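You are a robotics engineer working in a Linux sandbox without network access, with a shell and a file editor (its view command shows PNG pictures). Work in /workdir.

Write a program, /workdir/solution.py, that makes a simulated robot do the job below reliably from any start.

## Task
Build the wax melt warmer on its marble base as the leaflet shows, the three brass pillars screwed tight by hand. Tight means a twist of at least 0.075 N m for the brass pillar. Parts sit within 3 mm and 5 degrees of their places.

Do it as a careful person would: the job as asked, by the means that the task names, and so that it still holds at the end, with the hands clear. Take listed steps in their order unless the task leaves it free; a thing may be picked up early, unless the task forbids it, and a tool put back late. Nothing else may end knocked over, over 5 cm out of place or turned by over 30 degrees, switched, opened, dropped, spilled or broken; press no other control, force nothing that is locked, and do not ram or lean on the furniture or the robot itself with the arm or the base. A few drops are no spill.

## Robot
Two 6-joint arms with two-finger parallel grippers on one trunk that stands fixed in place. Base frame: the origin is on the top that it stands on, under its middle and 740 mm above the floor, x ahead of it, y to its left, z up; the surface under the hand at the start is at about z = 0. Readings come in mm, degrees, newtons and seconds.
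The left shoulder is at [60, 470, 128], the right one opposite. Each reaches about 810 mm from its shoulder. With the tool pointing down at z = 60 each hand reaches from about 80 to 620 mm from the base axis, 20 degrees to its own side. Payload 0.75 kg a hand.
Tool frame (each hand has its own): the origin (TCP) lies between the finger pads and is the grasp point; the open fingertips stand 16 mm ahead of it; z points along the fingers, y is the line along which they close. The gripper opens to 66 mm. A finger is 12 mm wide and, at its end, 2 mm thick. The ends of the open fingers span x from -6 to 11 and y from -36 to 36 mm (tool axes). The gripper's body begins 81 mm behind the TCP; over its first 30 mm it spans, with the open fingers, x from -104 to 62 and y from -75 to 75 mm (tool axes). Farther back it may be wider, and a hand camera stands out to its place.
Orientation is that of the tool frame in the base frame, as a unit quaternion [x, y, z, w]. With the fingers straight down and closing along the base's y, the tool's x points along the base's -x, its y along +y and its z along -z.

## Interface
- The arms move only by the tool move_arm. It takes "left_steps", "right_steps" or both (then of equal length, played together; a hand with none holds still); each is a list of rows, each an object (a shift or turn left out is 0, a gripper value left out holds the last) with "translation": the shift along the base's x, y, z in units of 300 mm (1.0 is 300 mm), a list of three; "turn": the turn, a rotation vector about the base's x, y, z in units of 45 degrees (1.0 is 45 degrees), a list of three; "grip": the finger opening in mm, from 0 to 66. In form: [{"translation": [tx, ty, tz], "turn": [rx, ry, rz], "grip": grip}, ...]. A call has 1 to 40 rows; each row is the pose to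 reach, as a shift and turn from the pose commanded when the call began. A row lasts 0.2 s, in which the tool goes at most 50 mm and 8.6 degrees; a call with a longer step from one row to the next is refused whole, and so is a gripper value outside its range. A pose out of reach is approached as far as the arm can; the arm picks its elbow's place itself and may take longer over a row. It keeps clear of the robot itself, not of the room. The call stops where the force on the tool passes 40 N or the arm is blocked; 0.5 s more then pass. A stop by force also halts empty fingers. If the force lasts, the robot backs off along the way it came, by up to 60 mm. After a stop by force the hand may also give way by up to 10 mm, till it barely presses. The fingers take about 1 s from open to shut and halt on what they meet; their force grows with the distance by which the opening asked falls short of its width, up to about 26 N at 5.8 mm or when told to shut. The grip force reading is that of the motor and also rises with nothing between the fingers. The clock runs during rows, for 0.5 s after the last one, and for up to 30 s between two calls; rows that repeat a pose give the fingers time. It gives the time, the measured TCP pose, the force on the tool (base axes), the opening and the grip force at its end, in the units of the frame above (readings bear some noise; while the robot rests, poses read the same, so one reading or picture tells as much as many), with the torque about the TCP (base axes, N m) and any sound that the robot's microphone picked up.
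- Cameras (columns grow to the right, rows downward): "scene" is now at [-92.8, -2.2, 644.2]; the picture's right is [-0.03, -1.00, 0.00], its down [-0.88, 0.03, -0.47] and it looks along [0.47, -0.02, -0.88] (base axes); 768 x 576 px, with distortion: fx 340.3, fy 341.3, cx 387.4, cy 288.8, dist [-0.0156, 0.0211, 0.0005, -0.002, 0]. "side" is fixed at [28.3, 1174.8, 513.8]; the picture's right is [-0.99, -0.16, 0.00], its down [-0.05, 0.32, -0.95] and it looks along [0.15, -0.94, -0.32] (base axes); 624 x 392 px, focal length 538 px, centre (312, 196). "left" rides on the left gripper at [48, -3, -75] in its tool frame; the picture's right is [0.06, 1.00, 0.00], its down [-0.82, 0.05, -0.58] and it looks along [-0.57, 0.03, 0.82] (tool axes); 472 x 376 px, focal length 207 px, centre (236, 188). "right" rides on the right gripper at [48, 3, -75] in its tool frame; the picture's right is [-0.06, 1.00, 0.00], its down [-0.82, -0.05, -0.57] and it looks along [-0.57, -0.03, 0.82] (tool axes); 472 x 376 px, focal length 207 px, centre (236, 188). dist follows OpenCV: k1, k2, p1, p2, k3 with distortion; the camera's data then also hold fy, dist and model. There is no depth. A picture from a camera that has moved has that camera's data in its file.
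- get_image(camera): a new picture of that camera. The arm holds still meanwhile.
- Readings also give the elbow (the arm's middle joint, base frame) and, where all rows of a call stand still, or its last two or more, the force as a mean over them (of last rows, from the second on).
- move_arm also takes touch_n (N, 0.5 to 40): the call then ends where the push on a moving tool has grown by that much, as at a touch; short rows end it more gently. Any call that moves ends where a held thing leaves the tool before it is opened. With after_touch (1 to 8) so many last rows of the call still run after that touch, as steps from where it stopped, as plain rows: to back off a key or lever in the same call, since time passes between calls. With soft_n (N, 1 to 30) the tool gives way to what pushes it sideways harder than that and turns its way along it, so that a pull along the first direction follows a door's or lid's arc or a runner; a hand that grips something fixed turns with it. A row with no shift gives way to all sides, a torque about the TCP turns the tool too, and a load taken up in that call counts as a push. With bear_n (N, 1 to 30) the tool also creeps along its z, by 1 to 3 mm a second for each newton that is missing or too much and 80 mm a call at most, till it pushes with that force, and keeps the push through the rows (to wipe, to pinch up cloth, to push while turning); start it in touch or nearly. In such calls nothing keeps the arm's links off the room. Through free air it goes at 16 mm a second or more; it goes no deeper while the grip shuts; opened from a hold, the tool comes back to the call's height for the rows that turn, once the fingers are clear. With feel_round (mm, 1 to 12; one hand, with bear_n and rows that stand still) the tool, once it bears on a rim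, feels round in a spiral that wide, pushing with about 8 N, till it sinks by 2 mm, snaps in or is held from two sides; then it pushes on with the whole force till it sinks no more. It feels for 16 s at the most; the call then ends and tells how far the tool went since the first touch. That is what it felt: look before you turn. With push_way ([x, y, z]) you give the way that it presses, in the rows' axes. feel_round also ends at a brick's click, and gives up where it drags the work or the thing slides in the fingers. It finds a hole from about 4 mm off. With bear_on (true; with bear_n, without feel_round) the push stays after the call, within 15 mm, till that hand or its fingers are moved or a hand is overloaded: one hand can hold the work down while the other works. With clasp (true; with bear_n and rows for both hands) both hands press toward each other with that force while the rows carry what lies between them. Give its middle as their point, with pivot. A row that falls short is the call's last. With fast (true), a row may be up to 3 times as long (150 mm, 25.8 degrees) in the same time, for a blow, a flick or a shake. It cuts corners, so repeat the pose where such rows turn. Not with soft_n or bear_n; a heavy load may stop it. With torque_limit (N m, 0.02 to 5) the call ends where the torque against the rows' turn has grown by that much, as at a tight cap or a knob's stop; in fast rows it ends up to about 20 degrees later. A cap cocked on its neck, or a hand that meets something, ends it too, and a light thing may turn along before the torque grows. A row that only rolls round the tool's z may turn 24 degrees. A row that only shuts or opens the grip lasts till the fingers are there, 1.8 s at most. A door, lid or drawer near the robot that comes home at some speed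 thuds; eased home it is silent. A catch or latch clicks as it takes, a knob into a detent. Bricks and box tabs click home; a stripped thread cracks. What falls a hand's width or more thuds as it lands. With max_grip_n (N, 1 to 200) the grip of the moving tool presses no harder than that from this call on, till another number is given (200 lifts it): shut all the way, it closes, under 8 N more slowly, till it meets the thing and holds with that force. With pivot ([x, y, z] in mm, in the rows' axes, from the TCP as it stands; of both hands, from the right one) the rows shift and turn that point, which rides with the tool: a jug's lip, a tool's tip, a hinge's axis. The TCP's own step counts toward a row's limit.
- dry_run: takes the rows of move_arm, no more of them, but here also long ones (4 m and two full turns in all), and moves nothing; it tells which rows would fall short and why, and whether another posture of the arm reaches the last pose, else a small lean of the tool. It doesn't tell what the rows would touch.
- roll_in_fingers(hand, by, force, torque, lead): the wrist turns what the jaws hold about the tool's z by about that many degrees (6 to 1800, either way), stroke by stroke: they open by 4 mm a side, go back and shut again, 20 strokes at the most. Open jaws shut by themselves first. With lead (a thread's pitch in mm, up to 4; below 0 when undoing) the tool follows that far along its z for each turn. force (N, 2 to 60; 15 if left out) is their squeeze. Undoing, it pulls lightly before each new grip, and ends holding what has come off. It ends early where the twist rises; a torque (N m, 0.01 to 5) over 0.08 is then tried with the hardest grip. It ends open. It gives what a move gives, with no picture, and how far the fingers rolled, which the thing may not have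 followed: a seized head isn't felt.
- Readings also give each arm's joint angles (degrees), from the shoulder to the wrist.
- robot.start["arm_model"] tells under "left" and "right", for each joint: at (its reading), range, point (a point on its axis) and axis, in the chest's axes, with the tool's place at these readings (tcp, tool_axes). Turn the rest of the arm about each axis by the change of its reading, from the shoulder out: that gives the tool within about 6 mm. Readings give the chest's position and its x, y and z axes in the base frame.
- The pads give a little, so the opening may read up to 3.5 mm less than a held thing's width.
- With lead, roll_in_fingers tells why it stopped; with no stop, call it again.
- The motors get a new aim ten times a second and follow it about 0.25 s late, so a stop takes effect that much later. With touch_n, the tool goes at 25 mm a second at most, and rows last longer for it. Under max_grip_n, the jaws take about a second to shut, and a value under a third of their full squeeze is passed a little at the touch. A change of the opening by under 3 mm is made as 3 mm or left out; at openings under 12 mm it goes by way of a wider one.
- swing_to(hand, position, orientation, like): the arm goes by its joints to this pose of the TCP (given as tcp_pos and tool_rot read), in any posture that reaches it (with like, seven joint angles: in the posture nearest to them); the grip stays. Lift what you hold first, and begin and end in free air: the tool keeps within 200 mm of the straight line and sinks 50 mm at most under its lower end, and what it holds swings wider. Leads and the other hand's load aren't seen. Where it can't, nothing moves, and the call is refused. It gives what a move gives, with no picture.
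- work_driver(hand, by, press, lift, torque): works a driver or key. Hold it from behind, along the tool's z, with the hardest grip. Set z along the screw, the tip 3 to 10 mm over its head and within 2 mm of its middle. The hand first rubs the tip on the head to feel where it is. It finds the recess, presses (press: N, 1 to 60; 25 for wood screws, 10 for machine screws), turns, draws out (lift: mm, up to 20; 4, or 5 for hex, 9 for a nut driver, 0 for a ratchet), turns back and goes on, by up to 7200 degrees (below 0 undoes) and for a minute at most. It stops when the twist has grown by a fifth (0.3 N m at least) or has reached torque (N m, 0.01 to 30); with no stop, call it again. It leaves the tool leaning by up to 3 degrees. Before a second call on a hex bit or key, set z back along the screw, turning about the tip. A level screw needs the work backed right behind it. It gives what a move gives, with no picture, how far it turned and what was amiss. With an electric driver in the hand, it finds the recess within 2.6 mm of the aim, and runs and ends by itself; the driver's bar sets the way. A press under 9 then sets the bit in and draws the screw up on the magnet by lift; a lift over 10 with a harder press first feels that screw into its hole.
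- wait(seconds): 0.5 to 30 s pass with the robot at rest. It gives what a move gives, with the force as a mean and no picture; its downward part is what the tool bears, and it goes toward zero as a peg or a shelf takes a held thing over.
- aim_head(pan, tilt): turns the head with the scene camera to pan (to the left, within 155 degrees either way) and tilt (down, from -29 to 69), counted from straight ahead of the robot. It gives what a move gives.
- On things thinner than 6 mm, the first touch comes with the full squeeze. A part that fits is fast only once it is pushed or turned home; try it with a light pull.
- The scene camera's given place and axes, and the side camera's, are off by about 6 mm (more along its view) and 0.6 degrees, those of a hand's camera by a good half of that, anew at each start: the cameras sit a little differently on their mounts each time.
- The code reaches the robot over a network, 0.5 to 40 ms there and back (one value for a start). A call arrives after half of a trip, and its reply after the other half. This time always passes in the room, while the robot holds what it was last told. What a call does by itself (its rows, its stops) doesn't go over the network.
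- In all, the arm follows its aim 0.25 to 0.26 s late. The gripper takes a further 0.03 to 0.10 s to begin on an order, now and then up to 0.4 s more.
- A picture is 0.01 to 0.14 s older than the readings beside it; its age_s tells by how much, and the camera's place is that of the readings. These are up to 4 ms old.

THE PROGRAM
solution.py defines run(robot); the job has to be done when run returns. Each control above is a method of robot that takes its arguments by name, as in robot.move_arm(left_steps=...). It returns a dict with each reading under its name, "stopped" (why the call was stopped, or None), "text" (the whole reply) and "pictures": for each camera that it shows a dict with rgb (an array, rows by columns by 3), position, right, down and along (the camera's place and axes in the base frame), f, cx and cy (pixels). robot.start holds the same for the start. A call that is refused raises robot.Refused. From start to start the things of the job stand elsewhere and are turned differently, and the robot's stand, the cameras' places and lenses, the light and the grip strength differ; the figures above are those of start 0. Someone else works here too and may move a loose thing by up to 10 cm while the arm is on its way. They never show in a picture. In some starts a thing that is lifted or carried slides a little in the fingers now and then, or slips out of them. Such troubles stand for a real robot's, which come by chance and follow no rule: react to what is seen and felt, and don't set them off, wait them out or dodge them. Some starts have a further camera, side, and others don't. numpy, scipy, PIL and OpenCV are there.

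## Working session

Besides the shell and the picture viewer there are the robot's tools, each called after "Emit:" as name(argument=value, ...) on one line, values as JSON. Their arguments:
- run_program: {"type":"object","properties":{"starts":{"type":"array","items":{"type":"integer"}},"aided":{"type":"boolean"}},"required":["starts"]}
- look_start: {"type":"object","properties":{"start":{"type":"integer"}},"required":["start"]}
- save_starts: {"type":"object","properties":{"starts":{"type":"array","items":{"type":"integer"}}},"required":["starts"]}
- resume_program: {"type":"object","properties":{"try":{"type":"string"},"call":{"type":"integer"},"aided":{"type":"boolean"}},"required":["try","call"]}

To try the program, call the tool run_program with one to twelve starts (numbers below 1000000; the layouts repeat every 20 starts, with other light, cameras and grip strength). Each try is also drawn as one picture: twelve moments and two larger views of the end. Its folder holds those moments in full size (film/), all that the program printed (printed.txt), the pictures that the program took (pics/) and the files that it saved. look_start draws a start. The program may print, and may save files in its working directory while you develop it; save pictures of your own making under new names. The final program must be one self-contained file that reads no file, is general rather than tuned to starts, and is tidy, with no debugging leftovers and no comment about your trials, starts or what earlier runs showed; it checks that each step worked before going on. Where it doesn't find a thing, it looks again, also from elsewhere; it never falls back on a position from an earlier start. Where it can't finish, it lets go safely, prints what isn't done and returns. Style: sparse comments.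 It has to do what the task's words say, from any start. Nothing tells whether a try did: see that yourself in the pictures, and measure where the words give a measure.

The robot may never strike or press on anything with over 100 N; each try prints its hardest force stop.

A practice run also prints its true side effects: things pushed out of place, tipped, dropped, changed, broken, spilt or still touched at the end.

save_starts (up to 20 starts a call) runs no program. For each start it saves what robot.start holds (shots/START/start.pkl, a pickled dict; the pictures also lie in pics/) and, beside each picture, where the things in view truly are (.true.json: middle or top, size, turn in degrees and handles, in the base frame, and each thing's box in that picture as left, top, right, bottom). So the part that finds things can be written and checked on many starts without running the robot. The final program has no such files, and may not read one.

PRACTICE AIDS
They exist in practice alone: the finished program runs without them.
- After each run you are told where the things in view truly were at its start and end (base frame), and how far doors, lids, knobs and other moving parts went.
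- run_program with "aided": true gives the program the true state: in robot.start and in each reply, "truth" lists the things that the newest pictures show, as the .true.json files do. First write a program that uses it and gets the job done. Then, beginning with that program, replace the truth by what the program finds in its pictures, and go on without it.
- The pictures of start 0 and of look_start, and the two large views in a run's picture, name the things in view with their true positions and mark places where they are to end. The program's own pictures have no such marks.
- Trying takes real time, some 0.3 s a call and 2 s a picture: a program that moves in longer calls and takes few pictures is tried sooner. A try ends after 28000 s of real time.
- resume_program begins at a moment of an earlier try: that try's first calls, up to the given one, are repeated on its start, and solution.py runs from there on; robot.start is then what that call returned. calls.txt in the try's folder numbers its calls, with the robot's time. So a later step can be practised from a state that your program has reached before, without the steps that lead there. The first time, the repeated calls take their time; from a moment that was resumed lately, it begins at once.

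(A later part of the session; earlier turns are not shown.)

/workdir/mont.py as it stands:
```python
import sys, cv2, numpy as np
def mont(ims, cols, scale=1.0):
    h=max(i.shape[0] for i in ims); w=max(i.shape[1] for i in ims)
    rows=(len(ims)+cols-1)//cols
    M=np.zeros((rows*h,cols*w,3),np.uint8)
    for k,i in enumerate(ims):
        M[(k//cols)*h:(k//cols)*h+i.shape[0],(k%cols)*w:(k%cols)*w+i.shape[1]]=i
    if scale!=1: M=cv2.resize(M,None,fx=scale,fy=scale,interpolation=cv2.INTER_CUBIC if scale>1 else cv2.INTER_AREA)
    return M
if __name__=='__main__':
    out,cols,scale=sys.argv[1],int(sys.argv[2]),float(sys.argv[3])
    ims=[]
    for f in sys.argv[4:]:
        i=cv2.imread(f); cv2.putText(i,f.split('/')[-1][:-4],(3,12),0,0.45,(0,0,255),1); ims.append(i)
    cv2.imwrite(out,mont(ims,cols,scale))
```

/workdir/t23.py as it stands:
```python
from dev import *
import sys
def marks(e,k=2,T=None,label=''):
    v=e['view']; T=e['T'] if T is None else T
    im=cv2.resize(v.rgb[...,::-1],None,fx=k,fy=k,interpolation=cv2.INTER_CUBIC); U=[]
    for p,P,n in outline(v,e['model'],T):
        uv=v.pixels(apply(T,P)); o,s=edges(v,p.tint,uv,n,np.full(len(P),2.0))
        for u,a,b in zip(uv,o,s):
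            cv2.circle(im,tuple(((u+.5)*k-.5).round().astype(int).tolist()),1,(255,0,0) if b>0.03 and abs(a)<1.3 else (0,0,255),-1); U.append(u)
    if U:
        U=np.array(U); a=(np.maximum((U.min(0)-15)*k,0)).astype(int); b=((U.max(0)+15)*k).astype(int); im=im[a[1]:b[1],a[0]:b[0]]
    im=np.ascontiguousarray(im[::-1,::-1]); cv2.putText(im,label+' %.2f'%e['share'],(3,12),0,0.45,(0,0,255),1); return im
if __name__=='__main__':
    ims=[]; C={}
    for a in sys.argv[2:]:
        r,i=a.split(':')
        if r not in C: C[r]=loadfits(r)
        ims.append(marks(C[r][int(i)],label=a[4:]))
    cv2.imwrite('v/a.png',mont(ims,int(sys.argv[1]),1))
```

Emit:
run_program(starts=[2,7,5,9], aided=true)

```text
start 2: the program ran to its end; ended at 1826 s after 769 calls; force stops 0; side effects: melt cup was dropped, not set down; melt dish was dropped, not set down; melt plate was dropped, not set down; picture: runs/041_start2/film.png
truly, at the start (base frame, mm): marble warmer base middle [360.0, -58.0, 15.0], turned -178.0 degrees; teal tealight holder middle [195.0, 305.0, 13.0], turned -130.0 degrees; red night light middle [417.0, 195.0, 11.0], turned -94.0 degrees; amber pane middle [235.0, 109.0, 48.0], turned -101.0 degrees; amber pane middle [284.0, 99.0, 48.0], turned -101.0 degrees; amber pane middle [333.0, 90.0, 48.0], turned -101.0 degrees; black top plate middle [291.0, -355.0, 9.0], turned -83.0 degrees; white melt dish middle [459.0, -275.0, 11.0], turned 163.0 degrees; purple wax melt middle [467.0, 287.0, 10.0], turned 132.0 degrees; brass pillar middle [284.0, -172.0, 59.0], turned -96.0 degrees; brass pillar middle [333.0, -177.0, 59.0], turned -96.0 degrees; brass pillar middle [383.0, -182.0, 59.0], turned -96.0 degrees; pane stand middle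 [284.0, 99.0, 12.0], turned -101.0 degrees; medium mould tube middle [373.0, -480.0, 40.0], turned -90.0 degrees; slim mould tube middle [468.0, -480.0, 50.0], turned -90.0 degrees; wide mould tube middle [278.0, -480.0, 31.0], turned -90.0 degrees
truly, at the end (base frame, mm): marble warmer base middle [351.0, -69.0, 15.0], turned 179.0 degrees; teal tealight holder middle [352.0, -69.0, 31.0], turned 4.0 degrees; red night light middle [352.0, -69.0, 48.0], turned -124.0 degrees; amber pane middle [318.0, -89.0, 56.0], turned -61.0 degrees; amber pane middle [385.0, -89.0, 56.0], turned -120.0 degrees; amber pane middle [352.0, -30.0, 56.0], turned -1.0 degrees; black top plate middle [351.0, -69.0, 122.0], turned -60.0 degrees; white melt dish middle [352.0, -69.0, 135.0], turned -108.0 degrees; purple wax melt middle [352.0, -70.0, 145.0], turned 148.0 degrees; brass pillar middle [400.0, -42.0, 71.0], turned -75.0 degrees; brass pillar middle [351.0, -125.0, 71.0], turned -90.0 degrees; brass pillar middle [303.0, -41.0, 71.0], turned -76.0 degrees; wide mould tube middle [278.0, -480.0, 31.0], turned -90.0 degrees; medium mould tube middle [373.0, -480.0, 40.0], turned -90.0 degrees; yellow mould foot middle [278.0, -570.0, 10.0], turned -90.0 degrees; slim mould tube middle [468.0, -480.0, 50.0], turned -90.0 degrees
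0.57 0.38 0.65 0.36 0.61 0.36 [1101, 1111, 1093]

start 7: the program ran to its end; ended at 2005 s after 814 calls; force stops 0; side effects: none; picture: runs/041_start7/film.png
truly, at the start (base frame, mm): marble warmer base middle [367.0, 24.0, 15.0], turned -173.0 degrees; teal tealight holder middle [269.0, 346.0, 13.0], turned -144.0 degrees; red night light middle [575.0, 354.0, 11.0], turned -142.0 degrees; amber pane middle [268.0, 230.0, 48.0], turned -98.0 degrees; amber pane middle [318.0, 224.0, 48.0], turned -98.0 degrees; amber pane middle [367.0, 217.0, 48.0], turned -98.0 degrees; black top plate middle [139.0, -5.0, 9.0], turned -4.0 degrees; white melt dish middle [236.0, -172.0, 11.0], turned 155.0 degrees; purple wax melt middle [446.0, 243.0, 10.0], turned -121.0 degrees; brass pillar middle [387.0, -116.0, 59.0], turned -108.0 degrees; brass pillar middle [435.0, -132.0, 59.0], turned -108.0 degrees; brass pillar middle [482.0, -148.0, 59.0], turned -108.0 degrees; pane stand middle [318.0, 224.0, 12.0], turned -98.0 degrees; pillar block middle [435.0, -132.0, 11.0], turned -108.0 degrees; medium mould tube middle [373.0, -380.0, 40.0], turned -90.0 degrees; warmer leaflet middle [637.0, 78.0, 133.0], turned -88.0 degrees
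truly, at the end (base frame, mm): marble warmer base middle [362.0, 32.0, 15.0], turned -180.0 degrees; teal tealight holder middle [362.0, 33.0, 31.0], turned -58.0 degrees; red night light middle [362.0, 33.0, 48.0], turned 109.0 degrees; amber pane middle [396.0, 13.0, 56.0], turned -120.0 degrees; amber pane middle [362.0, 71.0, 56.0], turned 0.0 degrees; amber pane middle [329.0, 13.0, 56.0], turned -60.0 degrees; black top plate middle [362.0, 32.0, 122.0], turned 60.0 degrees; white melt dish middle [362.0, 31.0, 135.0], turned 176.0 degrees; purple wax melt middle [362.0, 31.0, 145.0], turned 64.0 degrees; brass pillar middle [410.0, 61.0, 71.0], turned -102.0 degrees; brass pillar middle [313.0, 60.0, 71.0], turned -90.0 degrees; brass pillar middle [362.0, -24.0, 71.0], turned 21.0 degrees; wide mould tube middle [278.0, -380.0, 31.0], turned -90.0 degrees; yellow mould foot middle [278.0, -470.0, 10.0], turned -90.0 degrees; medium mould tube middle [373.0, -380.0, 40.0], turned -90.0 degrees; red mould foot middle [373.0, -470.0, 10.0], turned -90.0 degrees
0.65 0.37 0.61 0.36 0.63 0.29 [1090, 1097, 1335]

start 5: the program ran to its end; ended at 1960 s after 787 calls; force stops 2, the hardest at 57 N; side effects: none; picture: runs/041_start5/film.png
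truly, at the start (base frame, mm): marble warmer base middle [280.0, 33.0, 15.0], turned -88.0 degrees; teal tealight holder middle [244.0, 417.0, 13.0], turned 80.0 degrees; red night light middle [506.0, 315.0, 11.0], turned -78.0 degrees; amber pane middle [230.0, 172.0, 48.0], turned -79.0 degrees; amber pane middle [279.0, 181.0, 48.0], turned -79.0 degrees; amber pane middle [328.0, 191.0, 48.0], turned -79.0 degrees; black top plate middle [306.0, -227.0, 9.0], turned 107.0 degrees; white melt dish middle [444.0, -222.0, 11.0], turned 105.0 degrees; purple wax melt middle [415.0, 212.0, 10.0], turned -27.0 degrees; brass pillar middle [341.0, -93.0, 59.0], turned -88.0 degrees; brass pillar middle [391.0, -92.0, 59.0], turned -88.0 degrees; brass pillar middle [441.0, -90.0, 59.0], turned -88.0 degrees; pillar block middle [391.0, -92.0, 11.0], turned -88.0 degrees; pane stand middle [279.0, 181.0, 12.0], turned -79.0 degrees; warmer leaflet middle [597.0, 3.0, 133.0], turned -91.0 degrees; medium mould tube middle [323.0, -380.0, 40.0], turned -90.0 degrees
truly, at the end (base frame, mm): marble warmer base middle [274.0, 24.0, 15.0], turned -94.0 degrees; teal tealight holder middle [275.0, 23.0, 31.0], turned -136.0 degrees; red night light middle [275.0, 23.0, 48.0], turned 94.0 degrees; amber pane middle [277.0, -19.0, 64.0], turned -154.0 degrees; amber pane middle [278.0, 183.0, 48.0], turned -78.0 degrees; amber pane middle [326.0, 195.0, 48.0], turned -78.0 degrees; black top plate middle [306.0, -227.0, 9.0], turned 107.0 degrees; white melt dish middle [444.0, -222.0, 11.0], turned 105.0 degrees; purple wax melt middle [415.0, 212.0, 10.0], turned -27.0 degrees; brass pillar middle [250.0, 74.0, 71.0], turned -68.0 degrees; brass pillar middle [330.0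, 20.0, 71.0], turned -73.0 degrees; brass pillar middle [243.0, -23.0, 71.0], turned -59.0 degrees; medium mould tube middle [323.0, -380.0, 40.0], turned -90.0 degrees; red mould foot middle [323.0, -470.0, 10.0], turned -90.0 degrees; wide mould tube middle [228.0, -380.0, 31.0], turned -90.0 degrees; yellow mould foot middle [228.0, -470.0, 10.0], turned -90.0 degrees
  TROUBLE t232 c82 f32 stopped in row 22 (left hand): the force on the tool passed its limit at 50 N (the readings are from after the 65.8 [592.1 487.3 140.8]
  TROUBLE t419 c146 f48 stopped in row 20 (left hand): the force on the tool passed its limit at 57 N (the readings are from after the 65.8 [616.2 540.7 162. ]
FAILURE pane 1 in its channel the amber pane does not sit right
0.28 0.61 0.28 0.61 0.20 0.30 0.20 0.29 0.23 0.54 0.23 0.54 0.21 0.38 0.20 0.30 0.18 0.27 0.11 0.24 [1129, 1112, 1105]

start 9: the program ran to its end; ended at 454 s after 145 calls; force stops 0; side effects: melt cup broken; picture: runs/041_start9/film.png
truly, at the start (base frame, mm): marble warmer base middle [364.0, 34.0, 15.0], turned -71.0 degrees; teal tealight holder middle [193.0, 91.0, 13.0], turned 98.0 degrees; red night light middle [185.0, 251.0, 11.0], turned 49.0 degrees; amber pane middle [291.0, 201.0, 48.0], turned -86.0 degrees; amber pane middle [340.0, 205.0, 48.0], turned -86.0 degrees; amber pane middle [390.0, 208.0, 48.0], turned -86.0 degrees; black top plate middle [145.0, -211.0, 9.0], turned 82.0 degrees; white melt dish middle [528.0, -279.0, 11.0], turned 140.0 degrees; purple wax melt middle [483.0, 301.0, 10.0], turned -152.0 degrees; brass pillar middle [293.0, -98.0, 59.0], turned -95.0 degrees; brass pillar middle [342.0, -102.0, 59.0], turned -95.0 degrees; brass pillar middle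 [392.0, -106.0, 59.0], turned -95.0 degrees; pane stand middle [340.0, 205.0, 12.0], turned -86.0 degrees; pillar block middle [342.0, -102.0, 11.0], turned -95.0 degrees; warmer leaflet middle [607.0, 2.0, 133.0], turned -81.0 degrees; wide mould tube middle [278.0, -380.0, 31.0], turned -90.0 degrees
truly, at the end (base frame, mm): marble warmer base middle [364.0, 34.0, 15.0], turned -71.0 degrees; teal tealight holder middle [-1200.0, 8412.0, -60744.0], turned 105.0 degrees; red night light middle [185.0, 251.0, 11.0], turned 49.0 degrees; amber pane middle [291.0, 201.0, 48.0], turned -86.0 degrees; amber pane middle [340.0, 205.0, 48.0], turned -86.0 degrees; amber pane middle [390.0, 208.0, 48.0], turned -86.0 degrees; black top plate middle [145.0, -211.0, 9.0], turned 82.0 degrees; white melt dish middle [528.0, -279.0, 11.0], turned 140.0 degrees; purple wax melt middle [483.0, 301.0, 10.0], turned -152.0 degrees; brass pillar middle [293.0, -98.0, 59.0], turned -95.0 degrees; brass pillar middle [342.0, -102.0, 59.0], turned -95.0 degrees; brass pillar middle [392.0, -106.0, 59.0], turned -95.0 degrees; yellow mould foot middle [278.0, -470.0, 10.0], turned -90.0 degrees; wide mould tube middle [278.0, -380.0, 31.0], turned -90.0 degrees; medium mould tube middle [373.0, -380.0, 40.0], turned -90.0 degrees; red mould foot middle [373.0, -470.0, 10.0], turned -90.0 degrees
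FAILURE the teal holder in the brass ring the teal holder is not to be found
 []
```

```bash
cd /workdir && grep -v "^      " runs/041_start5/log.txt | cut -c1-220 | sed -n 1,40p; echo ......; awk '/CK 6/{p=1} p' runs/041_start5/log.txt | cut -c1-200 | head -150
```

```text
[array([-0.9,  0.5, -0.2,  2.6, -1.8,  1. ]), array([ 0.4,  0.3,  0.2, -1.9, -1.2, -0.1])] [ 6.  -3.7  0. ] []
CK 1 30
  TROUBLE t101 c33 f25 the teal holder is not where it was 66.1 [245.4 410.3  67.8]
time: 101.5
left_tcp_pos: [237.8, 407.6, 68.9]
left_tool_rot: [0.105, 0.994, -0.018, -0.014]
left_ft_force: [0.5, -1.3, 3.2]
left_mean force: [0.33, 0.0, 2.74]
left_wrist_torque: [0.06, 0.15, -0.03]
left_opening: 66.1
left_gripper_force: 0.1
left_joint angles: [16.9, -22.9, 0.0, 144.9, 2.6, 59.2, 3.4]
left_elbow: [1.0, 488.1, 428.0]
right_tcp_pos: [285.8, -484.4, 258.9]
right_tool_rot: [0.046, 0.999, 0.018, -0.007]
right_ft_force: [2.7, -0.2, 0.8]
right_mean force: [2.8, -0.31, 0.62]
right_wrist_torque: [0.08, -0.06, -0.01]
right_opening: 66.1
right_gripper_force: 0.0
right_joint angles: [-5.3, -24.2, 0.0, 108.1, 2.0, 97.1, 0.1]
right_elbow: [-8.9, -463.9, 426.1]
left joints allow a turn about the tool's z of: [180.0, -170.0]
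chest position: [-0.1, -0.1, 127.9]
chest axes: [[1.0, 0.0, 0.0], [0.0, 1.0, 0.0], [0.0, 0.0, 1.0]]
head pan, tilt: [14.2, 55.9]
  FOUND teal holder [265.8 496.9   0. ] None
 pick t117 c43 f29 l teal holder tilt 0 open 45.1 [ 0.1  0.   1.  -0.  -0.  -0.2]
DROP holder [373. 337. 112.] to go 320 tilt 0
  SOUND t123 c45 f29 {'heard': 'thud'}
  TROUBLE t133 c49 f29 the teal holder has left the fingers 0.0 [288.5  26.4  74.3]
time: 133.3
left_tcp_pos: [284.4, 31.4, 78.0]
left_tool_rot: [0.468, 0.883, -0.011, -0.024]
left_ft_force: [0.7, -1.2, 2.0]
left_mean force: [0.79, -1.14, 2.26]
left_wrist_torque: [0.13, 0.02, 0.01]
left_opening: 0.0
left_gripper_force: 18.6
left_joint angles: [61.9, 31.5, 0.0, 73.0, 2.7, 77.1, 5.3]
......
CK 6 487
      fit127 track sight pane stand 0.62 228 [ 0.2 -1.4  2.  -1.2 -0.8  0.7]
      fit128 track sight pane stand 0.62 228 [ 0.2 -2.   2.  -1.2 -0.8  0.7]
      fit129 track sight pane stand 0.62 228 [ 0.2  0.1  2.  -1.2 -0.8  0.7]
 pick t1206 c496 f130 l amber pane tilt 8 open 1.8 [-1.5  0.6 -0.6 -0.6 -1.4 -0.2]
      fit130 in_hand refit amber pane 0.78 90 [ 0.  -0.9  0.   0.8  0.  -0.2]
      fit131 track sight marble base 0.77 434 [-0.6  0.1 -2.2 -0.6 -0.7 -0.5]
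      fit132 in_hand refit amber pane 0.64 74 [-0.  -0.8 -0.   0.7 -0.  -0.4]
      fit133 track sight marble base 0.67 364 [-0.   0.5 -1.9 -0.1 -0.1  0. ]
      fit134 in_hand refit amber pane 0.68 78 [-0.  -0.5 -0.   0.5 -0.  -0. ]
      fit135 track sight marble base 0.77 416 [-0.5 -0.3 -2.4 -0.6 -1.  -0.3]
      fit136 in_hand refit amber pane 0.70 81 [ 0.   0.2  0.  -0.1  0.  -0.1]
      fit137 track sight marble base 0.70 385 [ 0.2  0.1 -2.5 -0.3 -0.5 -0. ]
  TROUBLE t1246 c513 f138 the amber pane does not go in 2.1 [297.7 -16.   91.6]
time: 1246.9
left_tcp_pos: [294.1, -11.3, 96.3]
left_tool_rot: [0.967, 0.239, -0.077, 0.035]
left_ft_force: [1.0, -1.8, 19.5]
left_mean force: [2.51, -1.67, 19.47]
left_wrist_torque: [0.48, -0.04, 0.0]
left_opening: 2.1
left_gripper_force: 26.1
left_joint angles: [60.5, 37.8, 0.0, 58.9, 9.7, 81.8, -93.0]
left_elbow: [174.0, 269.1, 328.1]
right_tcp_pos: [283.9, -485.5, 259.3]
right_tool_rot: [0.046, 0.999, 0.017, -0.01]
right_ft_force: [1.1, -0.8, -0.1]
right_mean force: [0.67, -0.46, 0.06]
right_wrist_torque: [-0.03, -0.03, 0.0]
right_opening: 22.0
right_gripper_force: 0.1
right_joint angles: [-5.6, -24.3, 0.0, 108.0, 1.9, 97.6, -0.1]
right_elbow: [-9.0, -463.0, 425.8]
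left joints allow a turn about the tool's z of: [80.0, -260.0]
chest position: [-0.1, -0.1, 127.9]
chest axes: [[1.0, 0.0, 0.0002], [0.0, 1.0, 0.0], [-0.0002, 0.0, 1.0]]
head pan, tilt: [14.2, 55.9]
stops so far: 2, the hardest at 57 N
  SQUARED t1262 c517 f138 [-0.1  0.  -0.8  0.2  0.9 -0. ] [2.7, -1.4, 17.6]
      fit138 in_hand refit amber pane 0.71 80 [ 0.  -0.8  0.   0.2  0.   0.1]
      fit139 track sight marble base 0.76 423 [ 0.2 -0.4 -2.3 -0.6 -0.8  0.3]
      fit140 in_hand refit amber pane 0.70 80 [ 0.  -0.2  0.   0.1  0.   0.1]
      fit141 track sight marble base 0.69 374 [-0.3  0.3 -2.  -0.1 -0.1 -0.1]
      fit142 in_hand refit amber pane 0.70 79 [ 0.  -0.4 -0.   0.4  0.   0.1]
      fit143 track sight marble base 0.73 404 [ 0.   0.2 -2.1 -0.4 -0.9 -0.2]
      fit144 in_hand refit amber pane 0.64 73 [-0.  -0.5 -0.   0.3 -0.  -0.2]
      fit145 track sight marble base 0.69 379 [ 0.   0.2 -2.  -0.  -0.1 -0. ]
  TROUBLE t1309 c539 f146 the amber pane does not go in 2.1 [298.6 -15.9  91.2]
time: 1309.5
left_tcp_pos: [295.0, -11.3, 96.2]
left_tool_rot: [0.964, 0.248, -0.092, 0.037]
left_ft_force: [2.3, -2.5, 19.4]
left_mean force: [3.26, -2.16, 19.64]
left_wrist_torque: [0.25, 0.25, -0.02]
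left_opening: 2.1
left_gripper_force: 26.0
left_joint angles: [59.8, 38.1, 0.0, 58.7, 11.4, 82.1, -92.9]
left_elbow: [176.9, 270.2, 327.1]
right_tcp_pos: [283.7, -484.6, 260.3]
right_tool_rot: [0.045, 0.999, 0.018, -0.008]
right_ft_force: [0.4, 0.6, -0.1]
right_mean force: [0.01, -0.23, 0.32]
right_wrist_torque: [0.01, 0.04, -0.01]
right_opening: 22.0
right_gripper_force: 0.0
right_joint angles: [-5.5, -24.5, 0.0, 108.0, 2.0, 97.6, -0.1]
right_elbow: [-9.9, -463.0, 426.0]
left joints allow a turn about the tool's z of: [80.0, -260.0]
chest position: [-0.1, -0.1, 127.9]
chest axes: [[1.0, 0.0, 0.0002], [0.0, 1.0, 0.0], [-0.0002, 0.0, 1.0]]
head pan, tilt: [14.2, 55.9]
stops so far: 2, the hardest at 57 N
  SQUARED t1324 c543 f146 [-0.2  0.  -1.2  0.2  0.8 -0. ] [1.9, -0.5, 15.4]
      fit146 in_hand refit amber pane 0.72 85 [-0.  -0.8 -0.   0.4 -0.  -0.6]
      fit147 track sight marble base 0.69 385 [ 0.6 -0.2 -1.8 -0.4 -0.6  0.7]
      fit148 in_hand refit amber pane 0.66 78 [-0.  -0.   0.   0.1 -0.  -0.1]
      fit149 track sight marble base 0.74 400 [-0.5  0.1 -2.6 -0.6 -0.8 -0.5]
 place t1343 c549 f150 amber pane
      fit150 seated sight marble base 0.80 454 [ 0.3 -0.8 -2.4 -0.6 -0.8 -0.1]
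      fit151 seated sight amber pane 0.45 37 [-0.   0.5 -0.1 -2.2 -1.1 -2.4]
      fit152 seated sight amber pane 0.89 58 [ 1.6  2.3 -3.8 -1.   3.2 -0. ]
      fit153 seated sight amber pane 0.81 65 [ 0.6  1.8 -0.4 -0.4  2.6  0.3]
      fit154 seated sight marble base 0.87 281 [ 0.3 -0.2 -0.7 -0.2 -0.3 -0.5]
      fit155 seated sight amber pane 0.69 31 [ 0.8  0.8  0.3 -1.1  0.7  0.8]
 seated False amber pane 0.69 [ 0.8  0.8  0.3 -1.1  0.7  0.8]
  TROUBLE t1361 c556 f156 the amber pane does not sit right 22.0 [288.3 -21.7 155.4]
time: 1361.4
left_tcp_pos: [281.8, 483.4, 258.8]
left_tool_rot: [-0.057, 0.998, -0.024, -0.014]
left_ft_force: [3.7, 1.1, 1.2]
left_mean force: [3.33, 0.24, 1.52]
left_wrist_torque: [-0.06, -0.03, -0.04]
left_opening: 10.8
left_gripper_force: 0.1
left_joint angles: [-5.9, -24.6, 0.0, 108.3, 2.7, 97.9, 1.0]
left_elbow: [-10.0, 462.8, 426.0]
right_tcp_pos: [283.7, -23.3, 159.0]
right_tool_rot: [-0.517, 0.856, 0.013, -0.015]
right_ft_force: [-4.4, -9.0, -2.5]
right_mean force: [-4.03, -7.9, -2.69]
right_wrist_torque: [0.07, -0.14, -0.02]
right_opening: 22.0
right_gripper_force: 0.0
right_joint angles: [62.6, 30.1, 0.0, 59.7, 2.1, 91.0, 0.2]
right_elbow: [153.0, -291.0, 358.0]
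right joints allow a turn about the tool's z of: [170.0, -170.0]
chest position: [-0.1, -0.1, 127.9]
chest axes: [[1.0, 0.0, 0.0], [0.0, 1.0, 0.0], [0.0, 0.0, 1.0]]
head pan, tilt: [14.2, 55.9]
stops so far: 2, the hardest at 57 N
      fit156 track sight marble base 0.88 518 [-1.  -0.5  0.1 -0.5 -0.1  0.2]
      fit157 track sight marble base 0.88 518 [-1.  -0.5  0.1 -0.5 -0.1  0.2]
      fit158 track sight marble base 0.88 518 [-1.  -0.5  0.1 -0.5 -0.1  0.2]
 pick t1373 c562 f159 r amber pane tilt 8 open 1.8 [ 5.5 -0.  -2.   0.   4.7 -0.1]
      fit159 in_hand refit amber pane 0.82 95 [-0.   0.5 -0.  -0.3  0.   0.6]
  SLID t1378 c564 f160 amber pane [-4.8  0.5 -1.6 -0.3 -4.5  0.6]
      fit160 track sight marble base 0.93 494 [-0.3 -0.   0.3  0.  -0.3  0.1]
      fit161 in_hand refit amber pane 0.74 86 [-0.   0.3 -0.  -0.3 -0.   0.2]
      fit162 track sight marble base 0.89 489 [-0.4  0.1 -0.  -0.4 -0.2  0. ]
 place t1390 c569 f163 amber pane
      fit163 seated sight marble base 0.84 486 [ 0.7  0.1 -0.2 -0.5 -0.1 -0. ]
      fit164 seated sight amber pane 0.42 34 [-0.3  0.6 -0.  -2.  -0.8  2.4]
      fit165 seated sight amber pane 0.91 42 [-1.4 -1.  -0.5  0.1 -2.3 -1. ]
      fit166 seated sight amber pane 0.90 62 [-2.2 -1.   1.7  1.1 -2.8 -0.2]
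      fit167 seated sight marble base 0.91 320 [ 0.3  0.3 -0.4 -0.3 -0.3 -0.3]
      fit168 seated sight amber pane 0.60 21 [ 0.   0.  -0.   0.   0.1  0.2]
 seated False amber pane 0.60 [ 0.   0.  -0.   0.   0.1  0.2]
  TROUBLE t1397 c574 f169 the amber pane does not sit right 10.8 [299.7 -14.7 131.4]
time: 1397.2
left_tcp_pos: [279.6, 483.7, 259.5]
left_tool_rot: [-0.059, 0.998, -0.023, -0.012]
left_ft_force: [0.1, 0.4, 0.0]
left_mean force: [1.18, -0.01, 0.25]
left_wrist_torque: [-0.05, 0.01, -0.01]
left_opening: 10.8
left_gripper_force: 0.1
left_joint angles: [-6.0, -25.0, 0.0, 108.5, 2.7, 98.0, 1.0]
left_elbow: [-13.0, 462.0, 424.9]
right_tcp_pos: [295.2, -16.1, 135.0]
right_tool_rot: [-0.512, 0.859, 0.011, -0.011]
right_ft_force: [-2.8, -4.1, -0.9]
right_mean force: [-3.12, -5.31, -1.27]
right_wrist_torque: [-0.02, 0.0, -0.04]
right_opening: 10.8
right_gripper_force: 0.1
right_joint angles: [61.9, 32.9, 0.0, 59.6, 1.7, 88.0, 0.2]
right_elbow: [160.2, -282.1, 347.9]
right joints allow a turn about the tool's z of: [170.0, -170.0]
chest position: [-0.1, -0.1, 127.9]
chest axes: [[1.0, 0.0, 0.0], [0.0, 1.0, 0.0], [0.0, 0.0, 1.0]]
```

View /workdir/runs/041_start5/film.png

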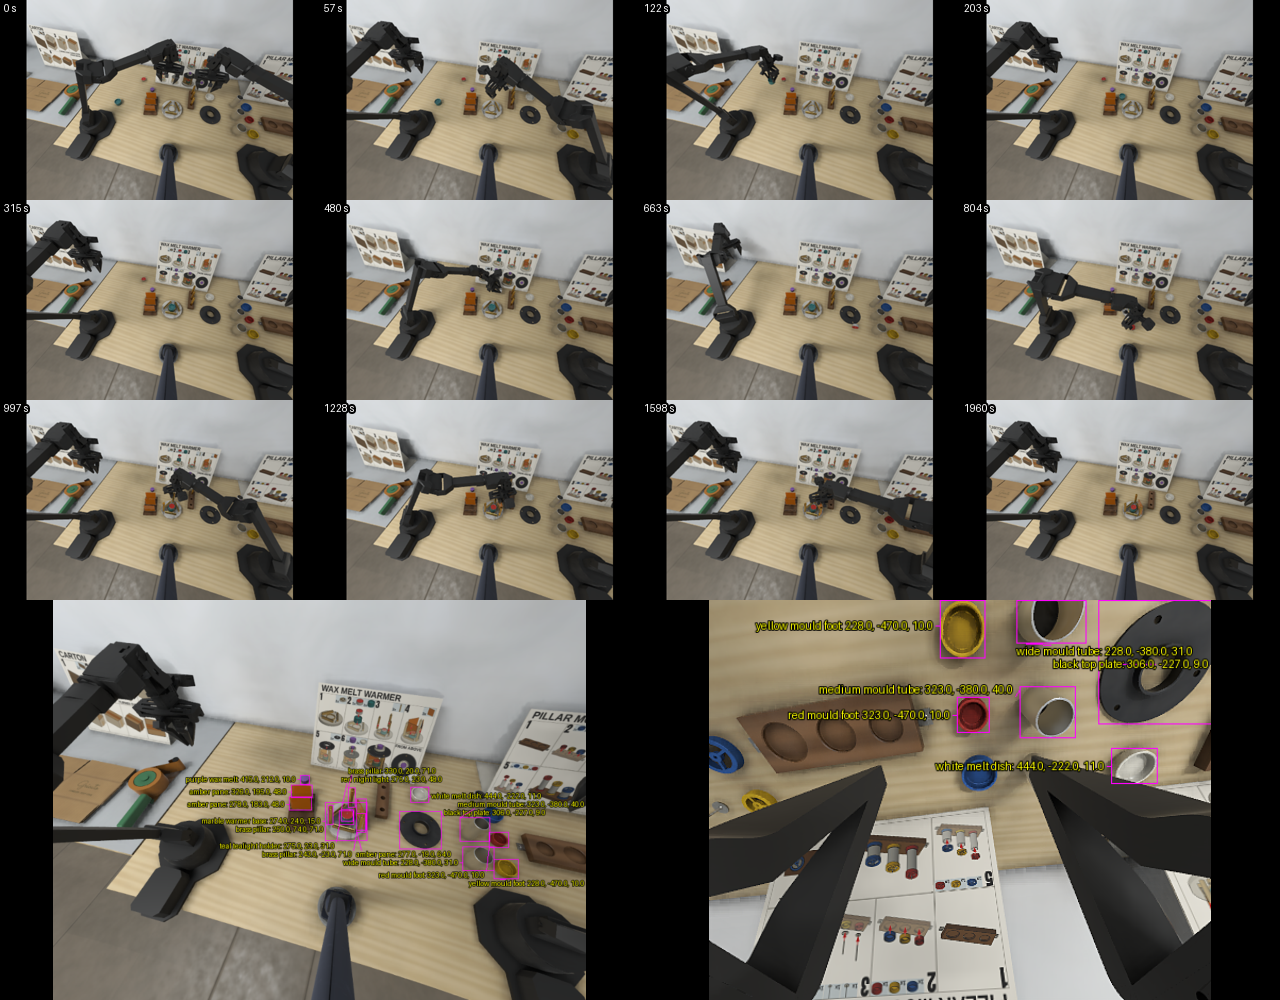

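```bash
cd /workdir && awk '/CK 6/{p=1} p' runs/041_start5/log.txt | grep -v "^left\|^right\|^chest\|^head\|^time\|^stops" | cut -c1-170 | sed -n 50,200p; cat t50.py
```

```text
      fit164 seated sight amber pane 0.42 34 [-0.3  0.6 -0.  -2.  -0.8  2.4]
      fit165 seated sight amber pane 0.91 42 [-1.4 -1.  -0.5  0.1 -2.3 -1. ]
      fit166 seated sight amber pane 0.90 62 [-2.2 -1.   1.7  1.1 -2.8 -0.2]
      fit167 seated sight marble base 0.91 320 [ 0.3  0.3 -0.4 -0.3 -0.3 -0.3]
      fit168 seated sight amber pane 0.60 21 [ 0.   0.  -0.   0.   0.1  0.2]
 seated False amber pane 0.60 [ 0.   0.  -0.   0.   0.1  0.2]
  TROUBLE t1397 c574 f169 the amber pane does not sit right 10.8 [299.7 -14.7 131.4]
      fit169 track sight marble base 0.93 517 [-0.3 -0.4  0.1 -0.5 -0.   0.2]
      fit170 track sight marble base 0.93 517 [-0.3 -0.4  0.1 -0.5 -0.   0.2]
      fit171 track sight marble base 0.93 517 [-0.3 -0.4  0.1 -0.5 -0.   0.2]
 pick t1410 c581 f172 r amber pane tilt 8 open 1.8 [-0.4 -0.9 -0.1  0.9 -1.6 -0.1]
      fit172 in_hand refit amber pane 0.73 74 [ 0.   0.7  0.  -1.   0.   0. ]
  SLID t1415 c583 f173 amber pane [-1.1  0.6  8.2 -1.   0.   0. ]
      fit173 track sight marble base 0.87 502 [-0.2  0.2 -0.1 -0.4 -0.2  0. ]
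      fit174 in_hand refit amber pane 0.76 78 [-0.   0.9 -0.  -0.6  0.  -0. ]
      fit175 track sight marble base 0.90 509 [-0.4 -0.2  0.1 -0.  -0.2 -0. ]
 place t1424 c587 f176 amber pane
      fit176 seated sight marble base 0.87 502 [ 0.5 -0.4 -0.  -0.5 -0.1  0. ]
      fit177 seated sight amber pane 0.96 54 [ 1.  -0.5  0.  -0.9  1.   1. ]
      fit178 plumb sight marble base 0.94 481 [ 1.1 -0.9  0.7 -0.2 -0.2 -0.1]
 seated False amber pane 0.61 [-3.3 -1.6  1.7 -1.3  2.7 -0. ]
  TROUBLE t1436 c592 f181 the amber pane does not sit right 66.1 [275.8  31.5 134.9]
      fit181 track sight marble base 0.89 498 [-1.  -1.  -0.3 -0.5 -0.   0.1]
      fit182 track sight marble base 0.89 498 [-1.  -1.  -0.3 -0.5 -0.   0.1]
      fit183 track sight marble base 0.89 498 [-1.  -1.  -0.3 -0.5 -0.   0.1]
  SQUARED t1464 c601 f184 [ 0.1 -0.   0.7  0.4  1.5 -0.1] [-2.8, -6.0, 25.6]
 pick t1464 c601 f184 r amber pane tilt 8 open 1.8 [ 0.1 -0.   0.7  0.4  1.5 -0.1]
      fit184 in_hand refit amber pane 0.61 67 [ 0.   0.3  0.  -0.5  0.   0.3]
      fit185 track sight marble base 0.91 501 [-0.5  0.1  0.2 -0.1 -0.2 -0. ]
      fit186 in_hand refit amber pane 0.59 65 [ 0.   0.6 -0.  -0.5  0.   0.3]
      fit187 track sight marble base 0.89 490 [-0.2 -0.1  0.  -0.5 -0.1  0.1]
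 place t1481 c608 f188 amber pane
      fit188 seated sight marble base 0.87 502 [ 0.6  0.2 -0.1 -0.5 -0.1 -0.1]
      fit189 seated sight amber pane 0.94 60 [ 1.2 -0.7 -0.1 -1.   1.3  1.2]
      fit190 plumb sight marble base 0.94 492 [ 1.   0.2  0.9 -0.4 -0.2 -0.1]
 seated False amber pane 0.61 [-3.3 -1.6  1.7 -1.3  2.7 -0. ]
  TROUBLE t1492 c613 f193 the amber pane does not sit right 65.8 [275.9  29.2 131.9]
      fit193 track sight marble base 0.89 491 [-0.8 -0.3 -0.  -0.5 -0.   0.1]
      fit194 track sight marble base 0.89 491 [-0.8 -0.3 -0.  -0.5 -0.   0.1]
      fit195 track sight marble base 0.89 491 [-0.8 -0.3 -0.  -0.5 -0.   0.1]
  SQUARED t1523 c624 f196 [ 0.6 -0.   3.6  0.5  2.2 -0.1] [-0.7, -3.5, 28.6]
 pick t1523 c624 f196 r amber pane tilt 8 open 1.8 [ 0.6 -0.   3.6  0.5  2.2 -0.1]
      fit196 in_hand refit amber pane 0.57 61 [ 0.   0.4 -0.  -0.7  0.   0.2]
  SLID t1528 c626 f197 amber pane [ 2.4  0.3  2.1 -0.7 -0.5  0.2]
      fit197 track sight marble base 0.89 493 [-0.3 -0.2 -0.  -0.3 -0.2  0. ]
      fit198 in_hand refit amber pane 0.54 55 [ 0.  -0.  -0.  -0.3  0.   0. ]
  SLID t1531 c628 f199 amber pane [-4.3 -0.   2.6 -0.3 -2.5  0.1]
      fit199 track sight marble base 0.90 499 [-0.   0.1  0.1 -0.2 -0.3  0.1]
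 place t1540 c631 f200 amber pane
      fit200 seated sight marble base 0.90 515 [ 0.4  0.3 -0.3 -0.4 -0.  -0.2]
      fit201 seated sight amber pane 0.91 49 [ 0.5 -1.9  0.  -1.1 -0.3  1.7]
      fit202 plumb sight marble base 0.92 484 [ 0.7  0.4  0.8 -0.4 -0.2  0. ]
 seated False amber pane 0.30 [-2.7 -3.6  0.   0.   0.   0. ]
  TROUBLE t1551 c636 f205 the amber pane does not sit right 66.1 [275.4  29.6 132.5]
      fit205 track sight marble base 0.88 501 [-0.5 -0.6 -0.1 -0.4 -0.1  0. ]
      fit206 track sight marble base 0.88 501 [-0.5 -0.6 -0.1 -0.4 -0.1  0. ]
      fit207 track sight marble base 0.88 501 [-0.5 -0.6 -0.1 -0.4 -0.1  0. ]
  SQUARED t1581 c646 f208 [ 0.6 -0.   3.1  0.4  2.5 -0.1] [-0.7, -1.6, 25.8]
 pick t1581 c646 f208 r amber pane tilt 8 open 1.8 [ 0.6 -0.   3.1  0.4  2.5 -0.1]
      fit208 in_hand refit amber pane 0.48 50 [ 0.   0.5 -0.  -0.7  0.   0.4]
  SLID t1586 c648 f209 amber pane [ 2.3  0.5  5.2 -0.7  0.   0.4]
      fit209 track sight marble base 0.86 476 [-0.7 -0.2  0.1 -0.4 -0.2  0.1]
      fit210 in_hand refit amber pane 0.52 56 [ 0.   0.2 -0.  -0.4  0.  -0.1]
      fit211 track sight marble base 0.88 478 [-0.1  0.4  0.4 -0.5 -0.2 -0.1]
 place t1596 c652 f212 amber pane
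      fit212 seated sight marble base 0.86 498 [ 0.6 -0.3  0.1 -0.5 -0.1 -0. ]
      fit213 seated sight amber pane 0.92 60 [ 1.  -2.6 -0.  -1.8 -0.3  1.6]
      fit214 plumb sight marble base 0.93 490 [ 0.5  0.7  0.8 -0.4 -0.2  0.1]
 seated False amber pane 0.29 [-3.1 -2.7  0.   0.   0.   0. ]
  TROUBLE t1608 c657 f217 the amber pane does not sit right 65.5 [275.7  29.2 130.3]
      fit217 track sight marble base 0.89 499 [-0.5 -0.2  0.1 -0.5 -0.1 -0. ]
      fit218 track sight marble base 0.89 499 [-0.5 -0.2  0.1 -0.5 -0.1 -0. ]
      fit219 track sight marble base 0.89 499 [-0.5 -0.2  0.1 -0.5 -0.1 -0. ]
  SQUARED t1636 c666 f220 [ 0.3 -0.   1.7  0.2  2.  -0. ] [-1.9, -3.9, 25.4]
 pick t1636 c666 f220 r amber pane tilt 8 open 1.8 [ 0.3 -0.   1.7  0.2  2.  -0. ]
      fit220 in_hand refit amber pane 0.50 53 [-0.   0.6 -0.  -0.8 -0.   0.3]
  SLID t1642 c668 f221 amber pane [ 2.5  0.5  3.6 -0.8 -0.   0.3]
      fit221 track sight marble base 0.86 475 [-0.5 -0.4  0.2 -0.3 -0.2  0. ]
      fit222 in_hand refit amber pane 0.55 59 [ 0.  -0.2 -0.  -0.2  0.  -0. ]
  SLID t1645 c670 f223 amber pane [ 3.5 -0.1  2.4 -0.2  0.  -0. ]
      fit223 track sight marble base 0.91 493 [-0.2  0.2  0.2 -0.2 -0.2 -0.1]
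 place t1652 c672 f224 amber pane
      fit224 seated sight marble base 0.87 505 [ 0.7 -0.2 -0.1 -0.5 -0.1  0. ]
      fit225 seated sight amber pane 0.95 53 [ 1.3 -1.   0.2 -1.4  1.   1.5]
      fit226 plumb sight marble base 0.93 486 [ 0.6  0.7  0.6 -0.4 -0.2  0. ]
 seated False amber pane 0.54 [-3.1 -2.6  0.6 -0.4  0.9 -0. ]
  TROUBLE t1663 c677 f229 the amber pane does not sit right 66.1 [275.7  30.5 131.6]
      fit229 track sight marble base 0.89 499 [-0.6 -0.6 -0.2 -0.5 -0.1  0.1]
      fit230 track sight marble base 0.89 499 [-0.6 -0.6 -0.2 -0.5 -0.1  0.1]
      fit231 track sight marble base 0.89 499 [-0.6 -0.6 -0.2 -0.5 -0.1  0.1]
  SQUARED t1694 c688 f232 [ 0.3 -0.   2.   0.1  1.7 -0. ] [-1.9, -4.2, 25.3]
 pick t1694 c688 f232 r amber pane tilt 8 open 1.8 [ 0.3 -0.   2.   0.1  1.7 -0. ]
      fit232 in_hand refit amber pane 0.60 67 [ 0.   0.5  0.  -0.3  0.   0.3]
  SLID t1700 c690 f233 amber pane [ 4.   0.5 -0.7 -0.3  0.   0.3]
      fit233 track sight marble base 0.92 505 [-0.3  0.1  0.3 -0.2 -0.3 -0. ]
      fit234 in_hand refit amber pane 0.58 64 [-0.   0.4 -0.  -0.4 -0.   0.3]
      fit235 track sight marble base 0.91 500 [-0.2 -0.1  0.1 -0.1 -0.3 -0.1]
 place t1713 c696 f236 amber pane
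      fit236 seated sight marble base 0.87 497 [ 0.4 -0.1  0.1 -0.5 -0.1  0.1]
      fit237 seated sight amber pane 0.95 60 [ 1.2 -1.2 -0.1 -1.3  0.9  1.1]
      fit238 plumb sight marble base 0.93 489 [ 0.9 -1.5  0.7 -0.3 -0.2 -0.1]
 seated False amber pane 0.54 [-3.1 -2.6  0.6 -0.4  0.9 -0. ]
  TROUBLE t1724 c701 f241 the amber pane does not sit right 66.1 [274.1  30.3 131.4]
      fit241 track sight marble base 0.89 499 [-0.6 -0.5 -0.  -0.5 -0.2  0. ]
      fit242 track sight marble base 0.89 499 [-0.6 -0.5 -0.  -0.5 -0.2  0. ]
      fit243 track sight marble base 0.89 499 [-0.6 -0.5 -0.  -0.5 -0.2  0. ]
  SQUARED t1753 c710 f244 [ 0.9 -0.   5.2  0.4  2.4 -0.1] [-1.6, -5.3, 27.7]
 pick t1753 c710 f244 r amber pane tilt 8 open 1.8 [ 0.9 -0.   5.2  0.4  2.4 -0.1]
      fit244 in_hand refit amber pane 0.48 50 [-0.   0.5 -0.  -0.6 -0.   0.2]
  SLID t1759 c712 f245 amber pane [ 2.5  0.5  1.6 -0.6 -0.   0.2]
      fit245 track sight marble base 0.90 494 [-0.5 -0.3  0.  -0.3 -0.3  0. ]
      fit246 in_hand refit amber pane 0.58 59 [ 0.  -0.1 -0.  -0.3 -0.  -0.1]
      fit247 track sight marble base 0.91 498 [-0.4 -0.2  0.4 -0.3 -0.3 -0.1]
 place t1769 c716 f248 amber pane
      fit248 seated sight marble base 0.88 494 [ 0.5  0.4 -0.1 -0.4 -0.   0. ]
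      fit249 seated sight amber pane 0.93 52 [ 0.8 -1.2  0.1 -1.2  0.3  1.9]
      fit250 plumb sight marble base 0.92 489 [ 1.   0.2  0.6 -0.4 -0.2 -0. ]
 seated False amber pane 0.38 [-2.7 -3.6  0.   0.   0.   0. ]
  TROUBLE t1780 c721 f253 the amber pane does not sit right 66.1 [273.6  29.9 131.5]
      fit253 track sight marble base 0.88 491 [-0.9 -0.4 -0.  -0.5 -0.   0.1]
      fit254 track sight marble base 0.88 491 [-0.9 -0.4 -0.  -0.5 -0.   0.1]
      fit255 track sight marble base 0.88 491 [-0.9 -0.4 -0.  -0.5 -0.   0.1]
  SQUARED t1811 c732 f256 [ 0.7 -0.   3.9  0.4  2.5 -0. ] [0.3, -4.0, 27.6]
 pick t1811 c732 f256 r amber pane tilt 8 open 1.8 [ 0.7 -0.   3.9  0.4  2.5 -0. ]
      fit256 in_hand refit amber pane 0.51 54 [-0.   0.4 -0.  -0.7 -0.   0.2]
  SLID t1817 c734 f257 amber pane [ 3.5  0.4  3.4 -0.7 -0.   0.2]
      fit257 track sight marble base 0.85 468 [-0.2  0.1  0.3 -0.3 -0.2  0. ]
      fit258 in_hand refit amber pane 0.58 61 [ 0.   0.2 -0.  -0.3  0.  -0. ]
      fit259 track sight marble base 0.92 498 [-0.4 -0.1  0.1 -0.3 -0.2 -0. ]
 place t1830 c740 f260 amber pane
      fit260 seated sight marble base 0.89 506 [ 0.6  0.2  0.2 -0.5 -0.1 -0. ]
      fit261 seated sight amber pane 0.88 57 [ 1.  -2.   0.  -1.7  0.   1.3]
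      fit262 plumb sight marble base 0.92 479 [ 0.9  0.6  0.9 -0.4 -0.2 -0. ]
 seated False amber pane 0.30 [-3.1 -2.7  0.   0.   0.   0. ]
  TROUBLE t1841 c745 f265 the amber pane does not sit right 66.1 [275.1  30.3 133.1]
      fit265 track sight marble base 0.88 499 [-0.8 -0.7 -0.  -0.5 -0.1  0.1]
      fit266 track sight marble base 0.88 499 [-0.8 -0.7 -0.  -0.5 -0.1  0.1]
      fit267 track sight marble base 0.88 499 [-0.8 -0.7 -0.  -0.5 -0.1  0.1]
  SQUARED t1869 c754 f268 [ 0.5 -0.   2.7  0.2  2.  -0. ] [-1.5, -3.3, 27.3]
 pick t1869 c754 f268 r amber pane tilt 8 open 1.8 [ 0.5 -0.   2.7  0.2  2.  -0. ]
      fit268 in_hand refit amber pane 0.58 62 [-0.   0.5 -0.  -0.6 -0.   0.2]
  SLID t1875 c756 f269 amber pane [ 3.   0.5  3.5 -0.6 -0.   0.2]
      fit269 track sight marble base 0.86 478 [-0.6 -0.1  0.2 -0.3 -0.2 -0. ]
      fit270 in_hand refit amber pane 0.55 58 [ 0.  -0.1 -0.  -0.1  0.  -0.1]
  SLID t1878 c758 f271 amber pane [-2.  -0.1  0.8 -0.1 -2.5 -0.1]
      fit271 track sight marble base 0.90 494 [ 0.2  0.2 -0.  -0.1 -0.3  0.1]
 place t1885 c760 f272 amber pane
      fit272 seated sight marble base 0.90 516 [ 0.5 -0.   0.  -0.5 -0.1 -0.1]
      fit273 seated sight amber pane 0.82 50 [ 0.1 -1.7 -0.2 -0.5 -0.7  1.9]
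      fit274 plumb sight marble base 0.92 485 [ 0.6  0.5  0.7 -0.4 -0.2  0. ]
 seated False amber pane 0.27 [-3.9 -0.8  1.2 -0.9  1.8 -0. ]
from dev import *
import sys
from t23 import marks
F=loadfits(sys.argv[1]); idx=[int(a) for a in sys.argv[3:]]
cv2.imwrite('v/a.png',mont([draw(F[i]['view'],[(F[i]['model'],F[i]['T'])],k=2,crop=True,pad=45,label=f"{i} {F[i]['share']:.2f}") for i in idx],int(sys.argv[2]),1))
```

```bash
cd /workdir && python3 t50.py 041_start5 5 130 132 134 136 148 152 153 155 159 161 165 166 172 174 177 179 180 184 186 192 && cat dev.py
```

```text
from core import *
import pickle, json, glob, time
from mont import mont
np.set_printoptions(suppress=True,linewidth=200,precision=2)
def draw(view, items, k=3, crop=True, pad=15, flip=True, label=None):
    im = cv2.resize(view.rgb[..., ::-1], None, fx=k, fy=k, interpolation=cv2.INTER_CUBIC)
    U=[]
    for model,T in items:
        for p,P,n in outline(view, model, T):
            for u in view.pixels(apply(T,P)):
                cv2.circle(im, tuple(((u + .5) * k - .5).round().astype(int).tolist()), 1 if k>1.5 else 0, (255, 0, 0) if p.tint not in('black','teal','purple') else (0,0,255), -1); U.append(u)
    if crop and U:
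        U=np.array(U); a=(np.maximum((U.min(0)-pad)*k,0)).astype(int); b=((U.max(0)+pad)*k).astype(int)
        im=im[a[1]:b[1],a[0]:b[0]]
    im=np.ascontiguousarray(im[::-1, ::-1] if flip else im)
    if label: cv2.putText(im,label,(3,12),0,0.45,(0,0,255),1)
    return im
class Fake:
    def __init__(s,st): s.start=st
def start(s): return pickle.load(open(f'shots/{s}/start.pkl','rb'))
def truth(s):
    out=[]
    for f in glob.glob(f'shots/{s}/pics/000_*.true.json'):
        for t in json.load(open(f))['things']:
            if not any(o['name']==t['name'] and o['centre']==t['centre'] for o in out): out.append(t)
    return out
def loadfits(run):
    import gzip
    F=pickle.load(gzip.open(glob.glob(f'runs/{run}*/fits.pkl.gz')[0]))
    memo={}
    def pc(d):
        if id(d) not in memo:
            p=Piece.__new__(Piece); p.__dict__.update(d); memo[id(d)]=p
        return memo[id(d)]
    for e in F:
        v=View.__new__(View); v.rgb,v.f,v.c,v.T,v.maps=e['rgb'],e['f'],e['c'],e['cam'],{}
        v.solids=[(pc(p),T) for p,T in e['solids']]; e['view']=v; e['model']=[pc(p) for p in e['model']]
    return F
def show(run,idx,cols=4,k=2,crop=True,out='v/a.png',scale=1,pad=25):
    F=loadfits(run) if isinstance(run,str) else run
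    cv2.imwrite(out,mont([draw(F[i]['view'],[(F[i]['model'],F[i]['T'])],k=k,crop=crop,pad=pad,label=f"{i} {F[i]['who']} {F[i]['share']:.2f}") for i in idx],cols,scale))
def revive(F):
    memo={}
    def pc(d):
        if id(d) not in memo:
            p=Piece.__new__(Piece); p.__dict__.update(d); memo[id(d)]=p
        return memo[id(d)]
    for e in F:
        v=View.__new__(View); v.rgb,v.f,v.c,v.T,v.maps=e['rgb'],e['f'],e['c'],e['cam'],{}
        v.solids=[(pc(p),T) for p,T in e['solids']]; e['view']=v; e['model']=[pc(p) for p in e['model']]
    return F
```

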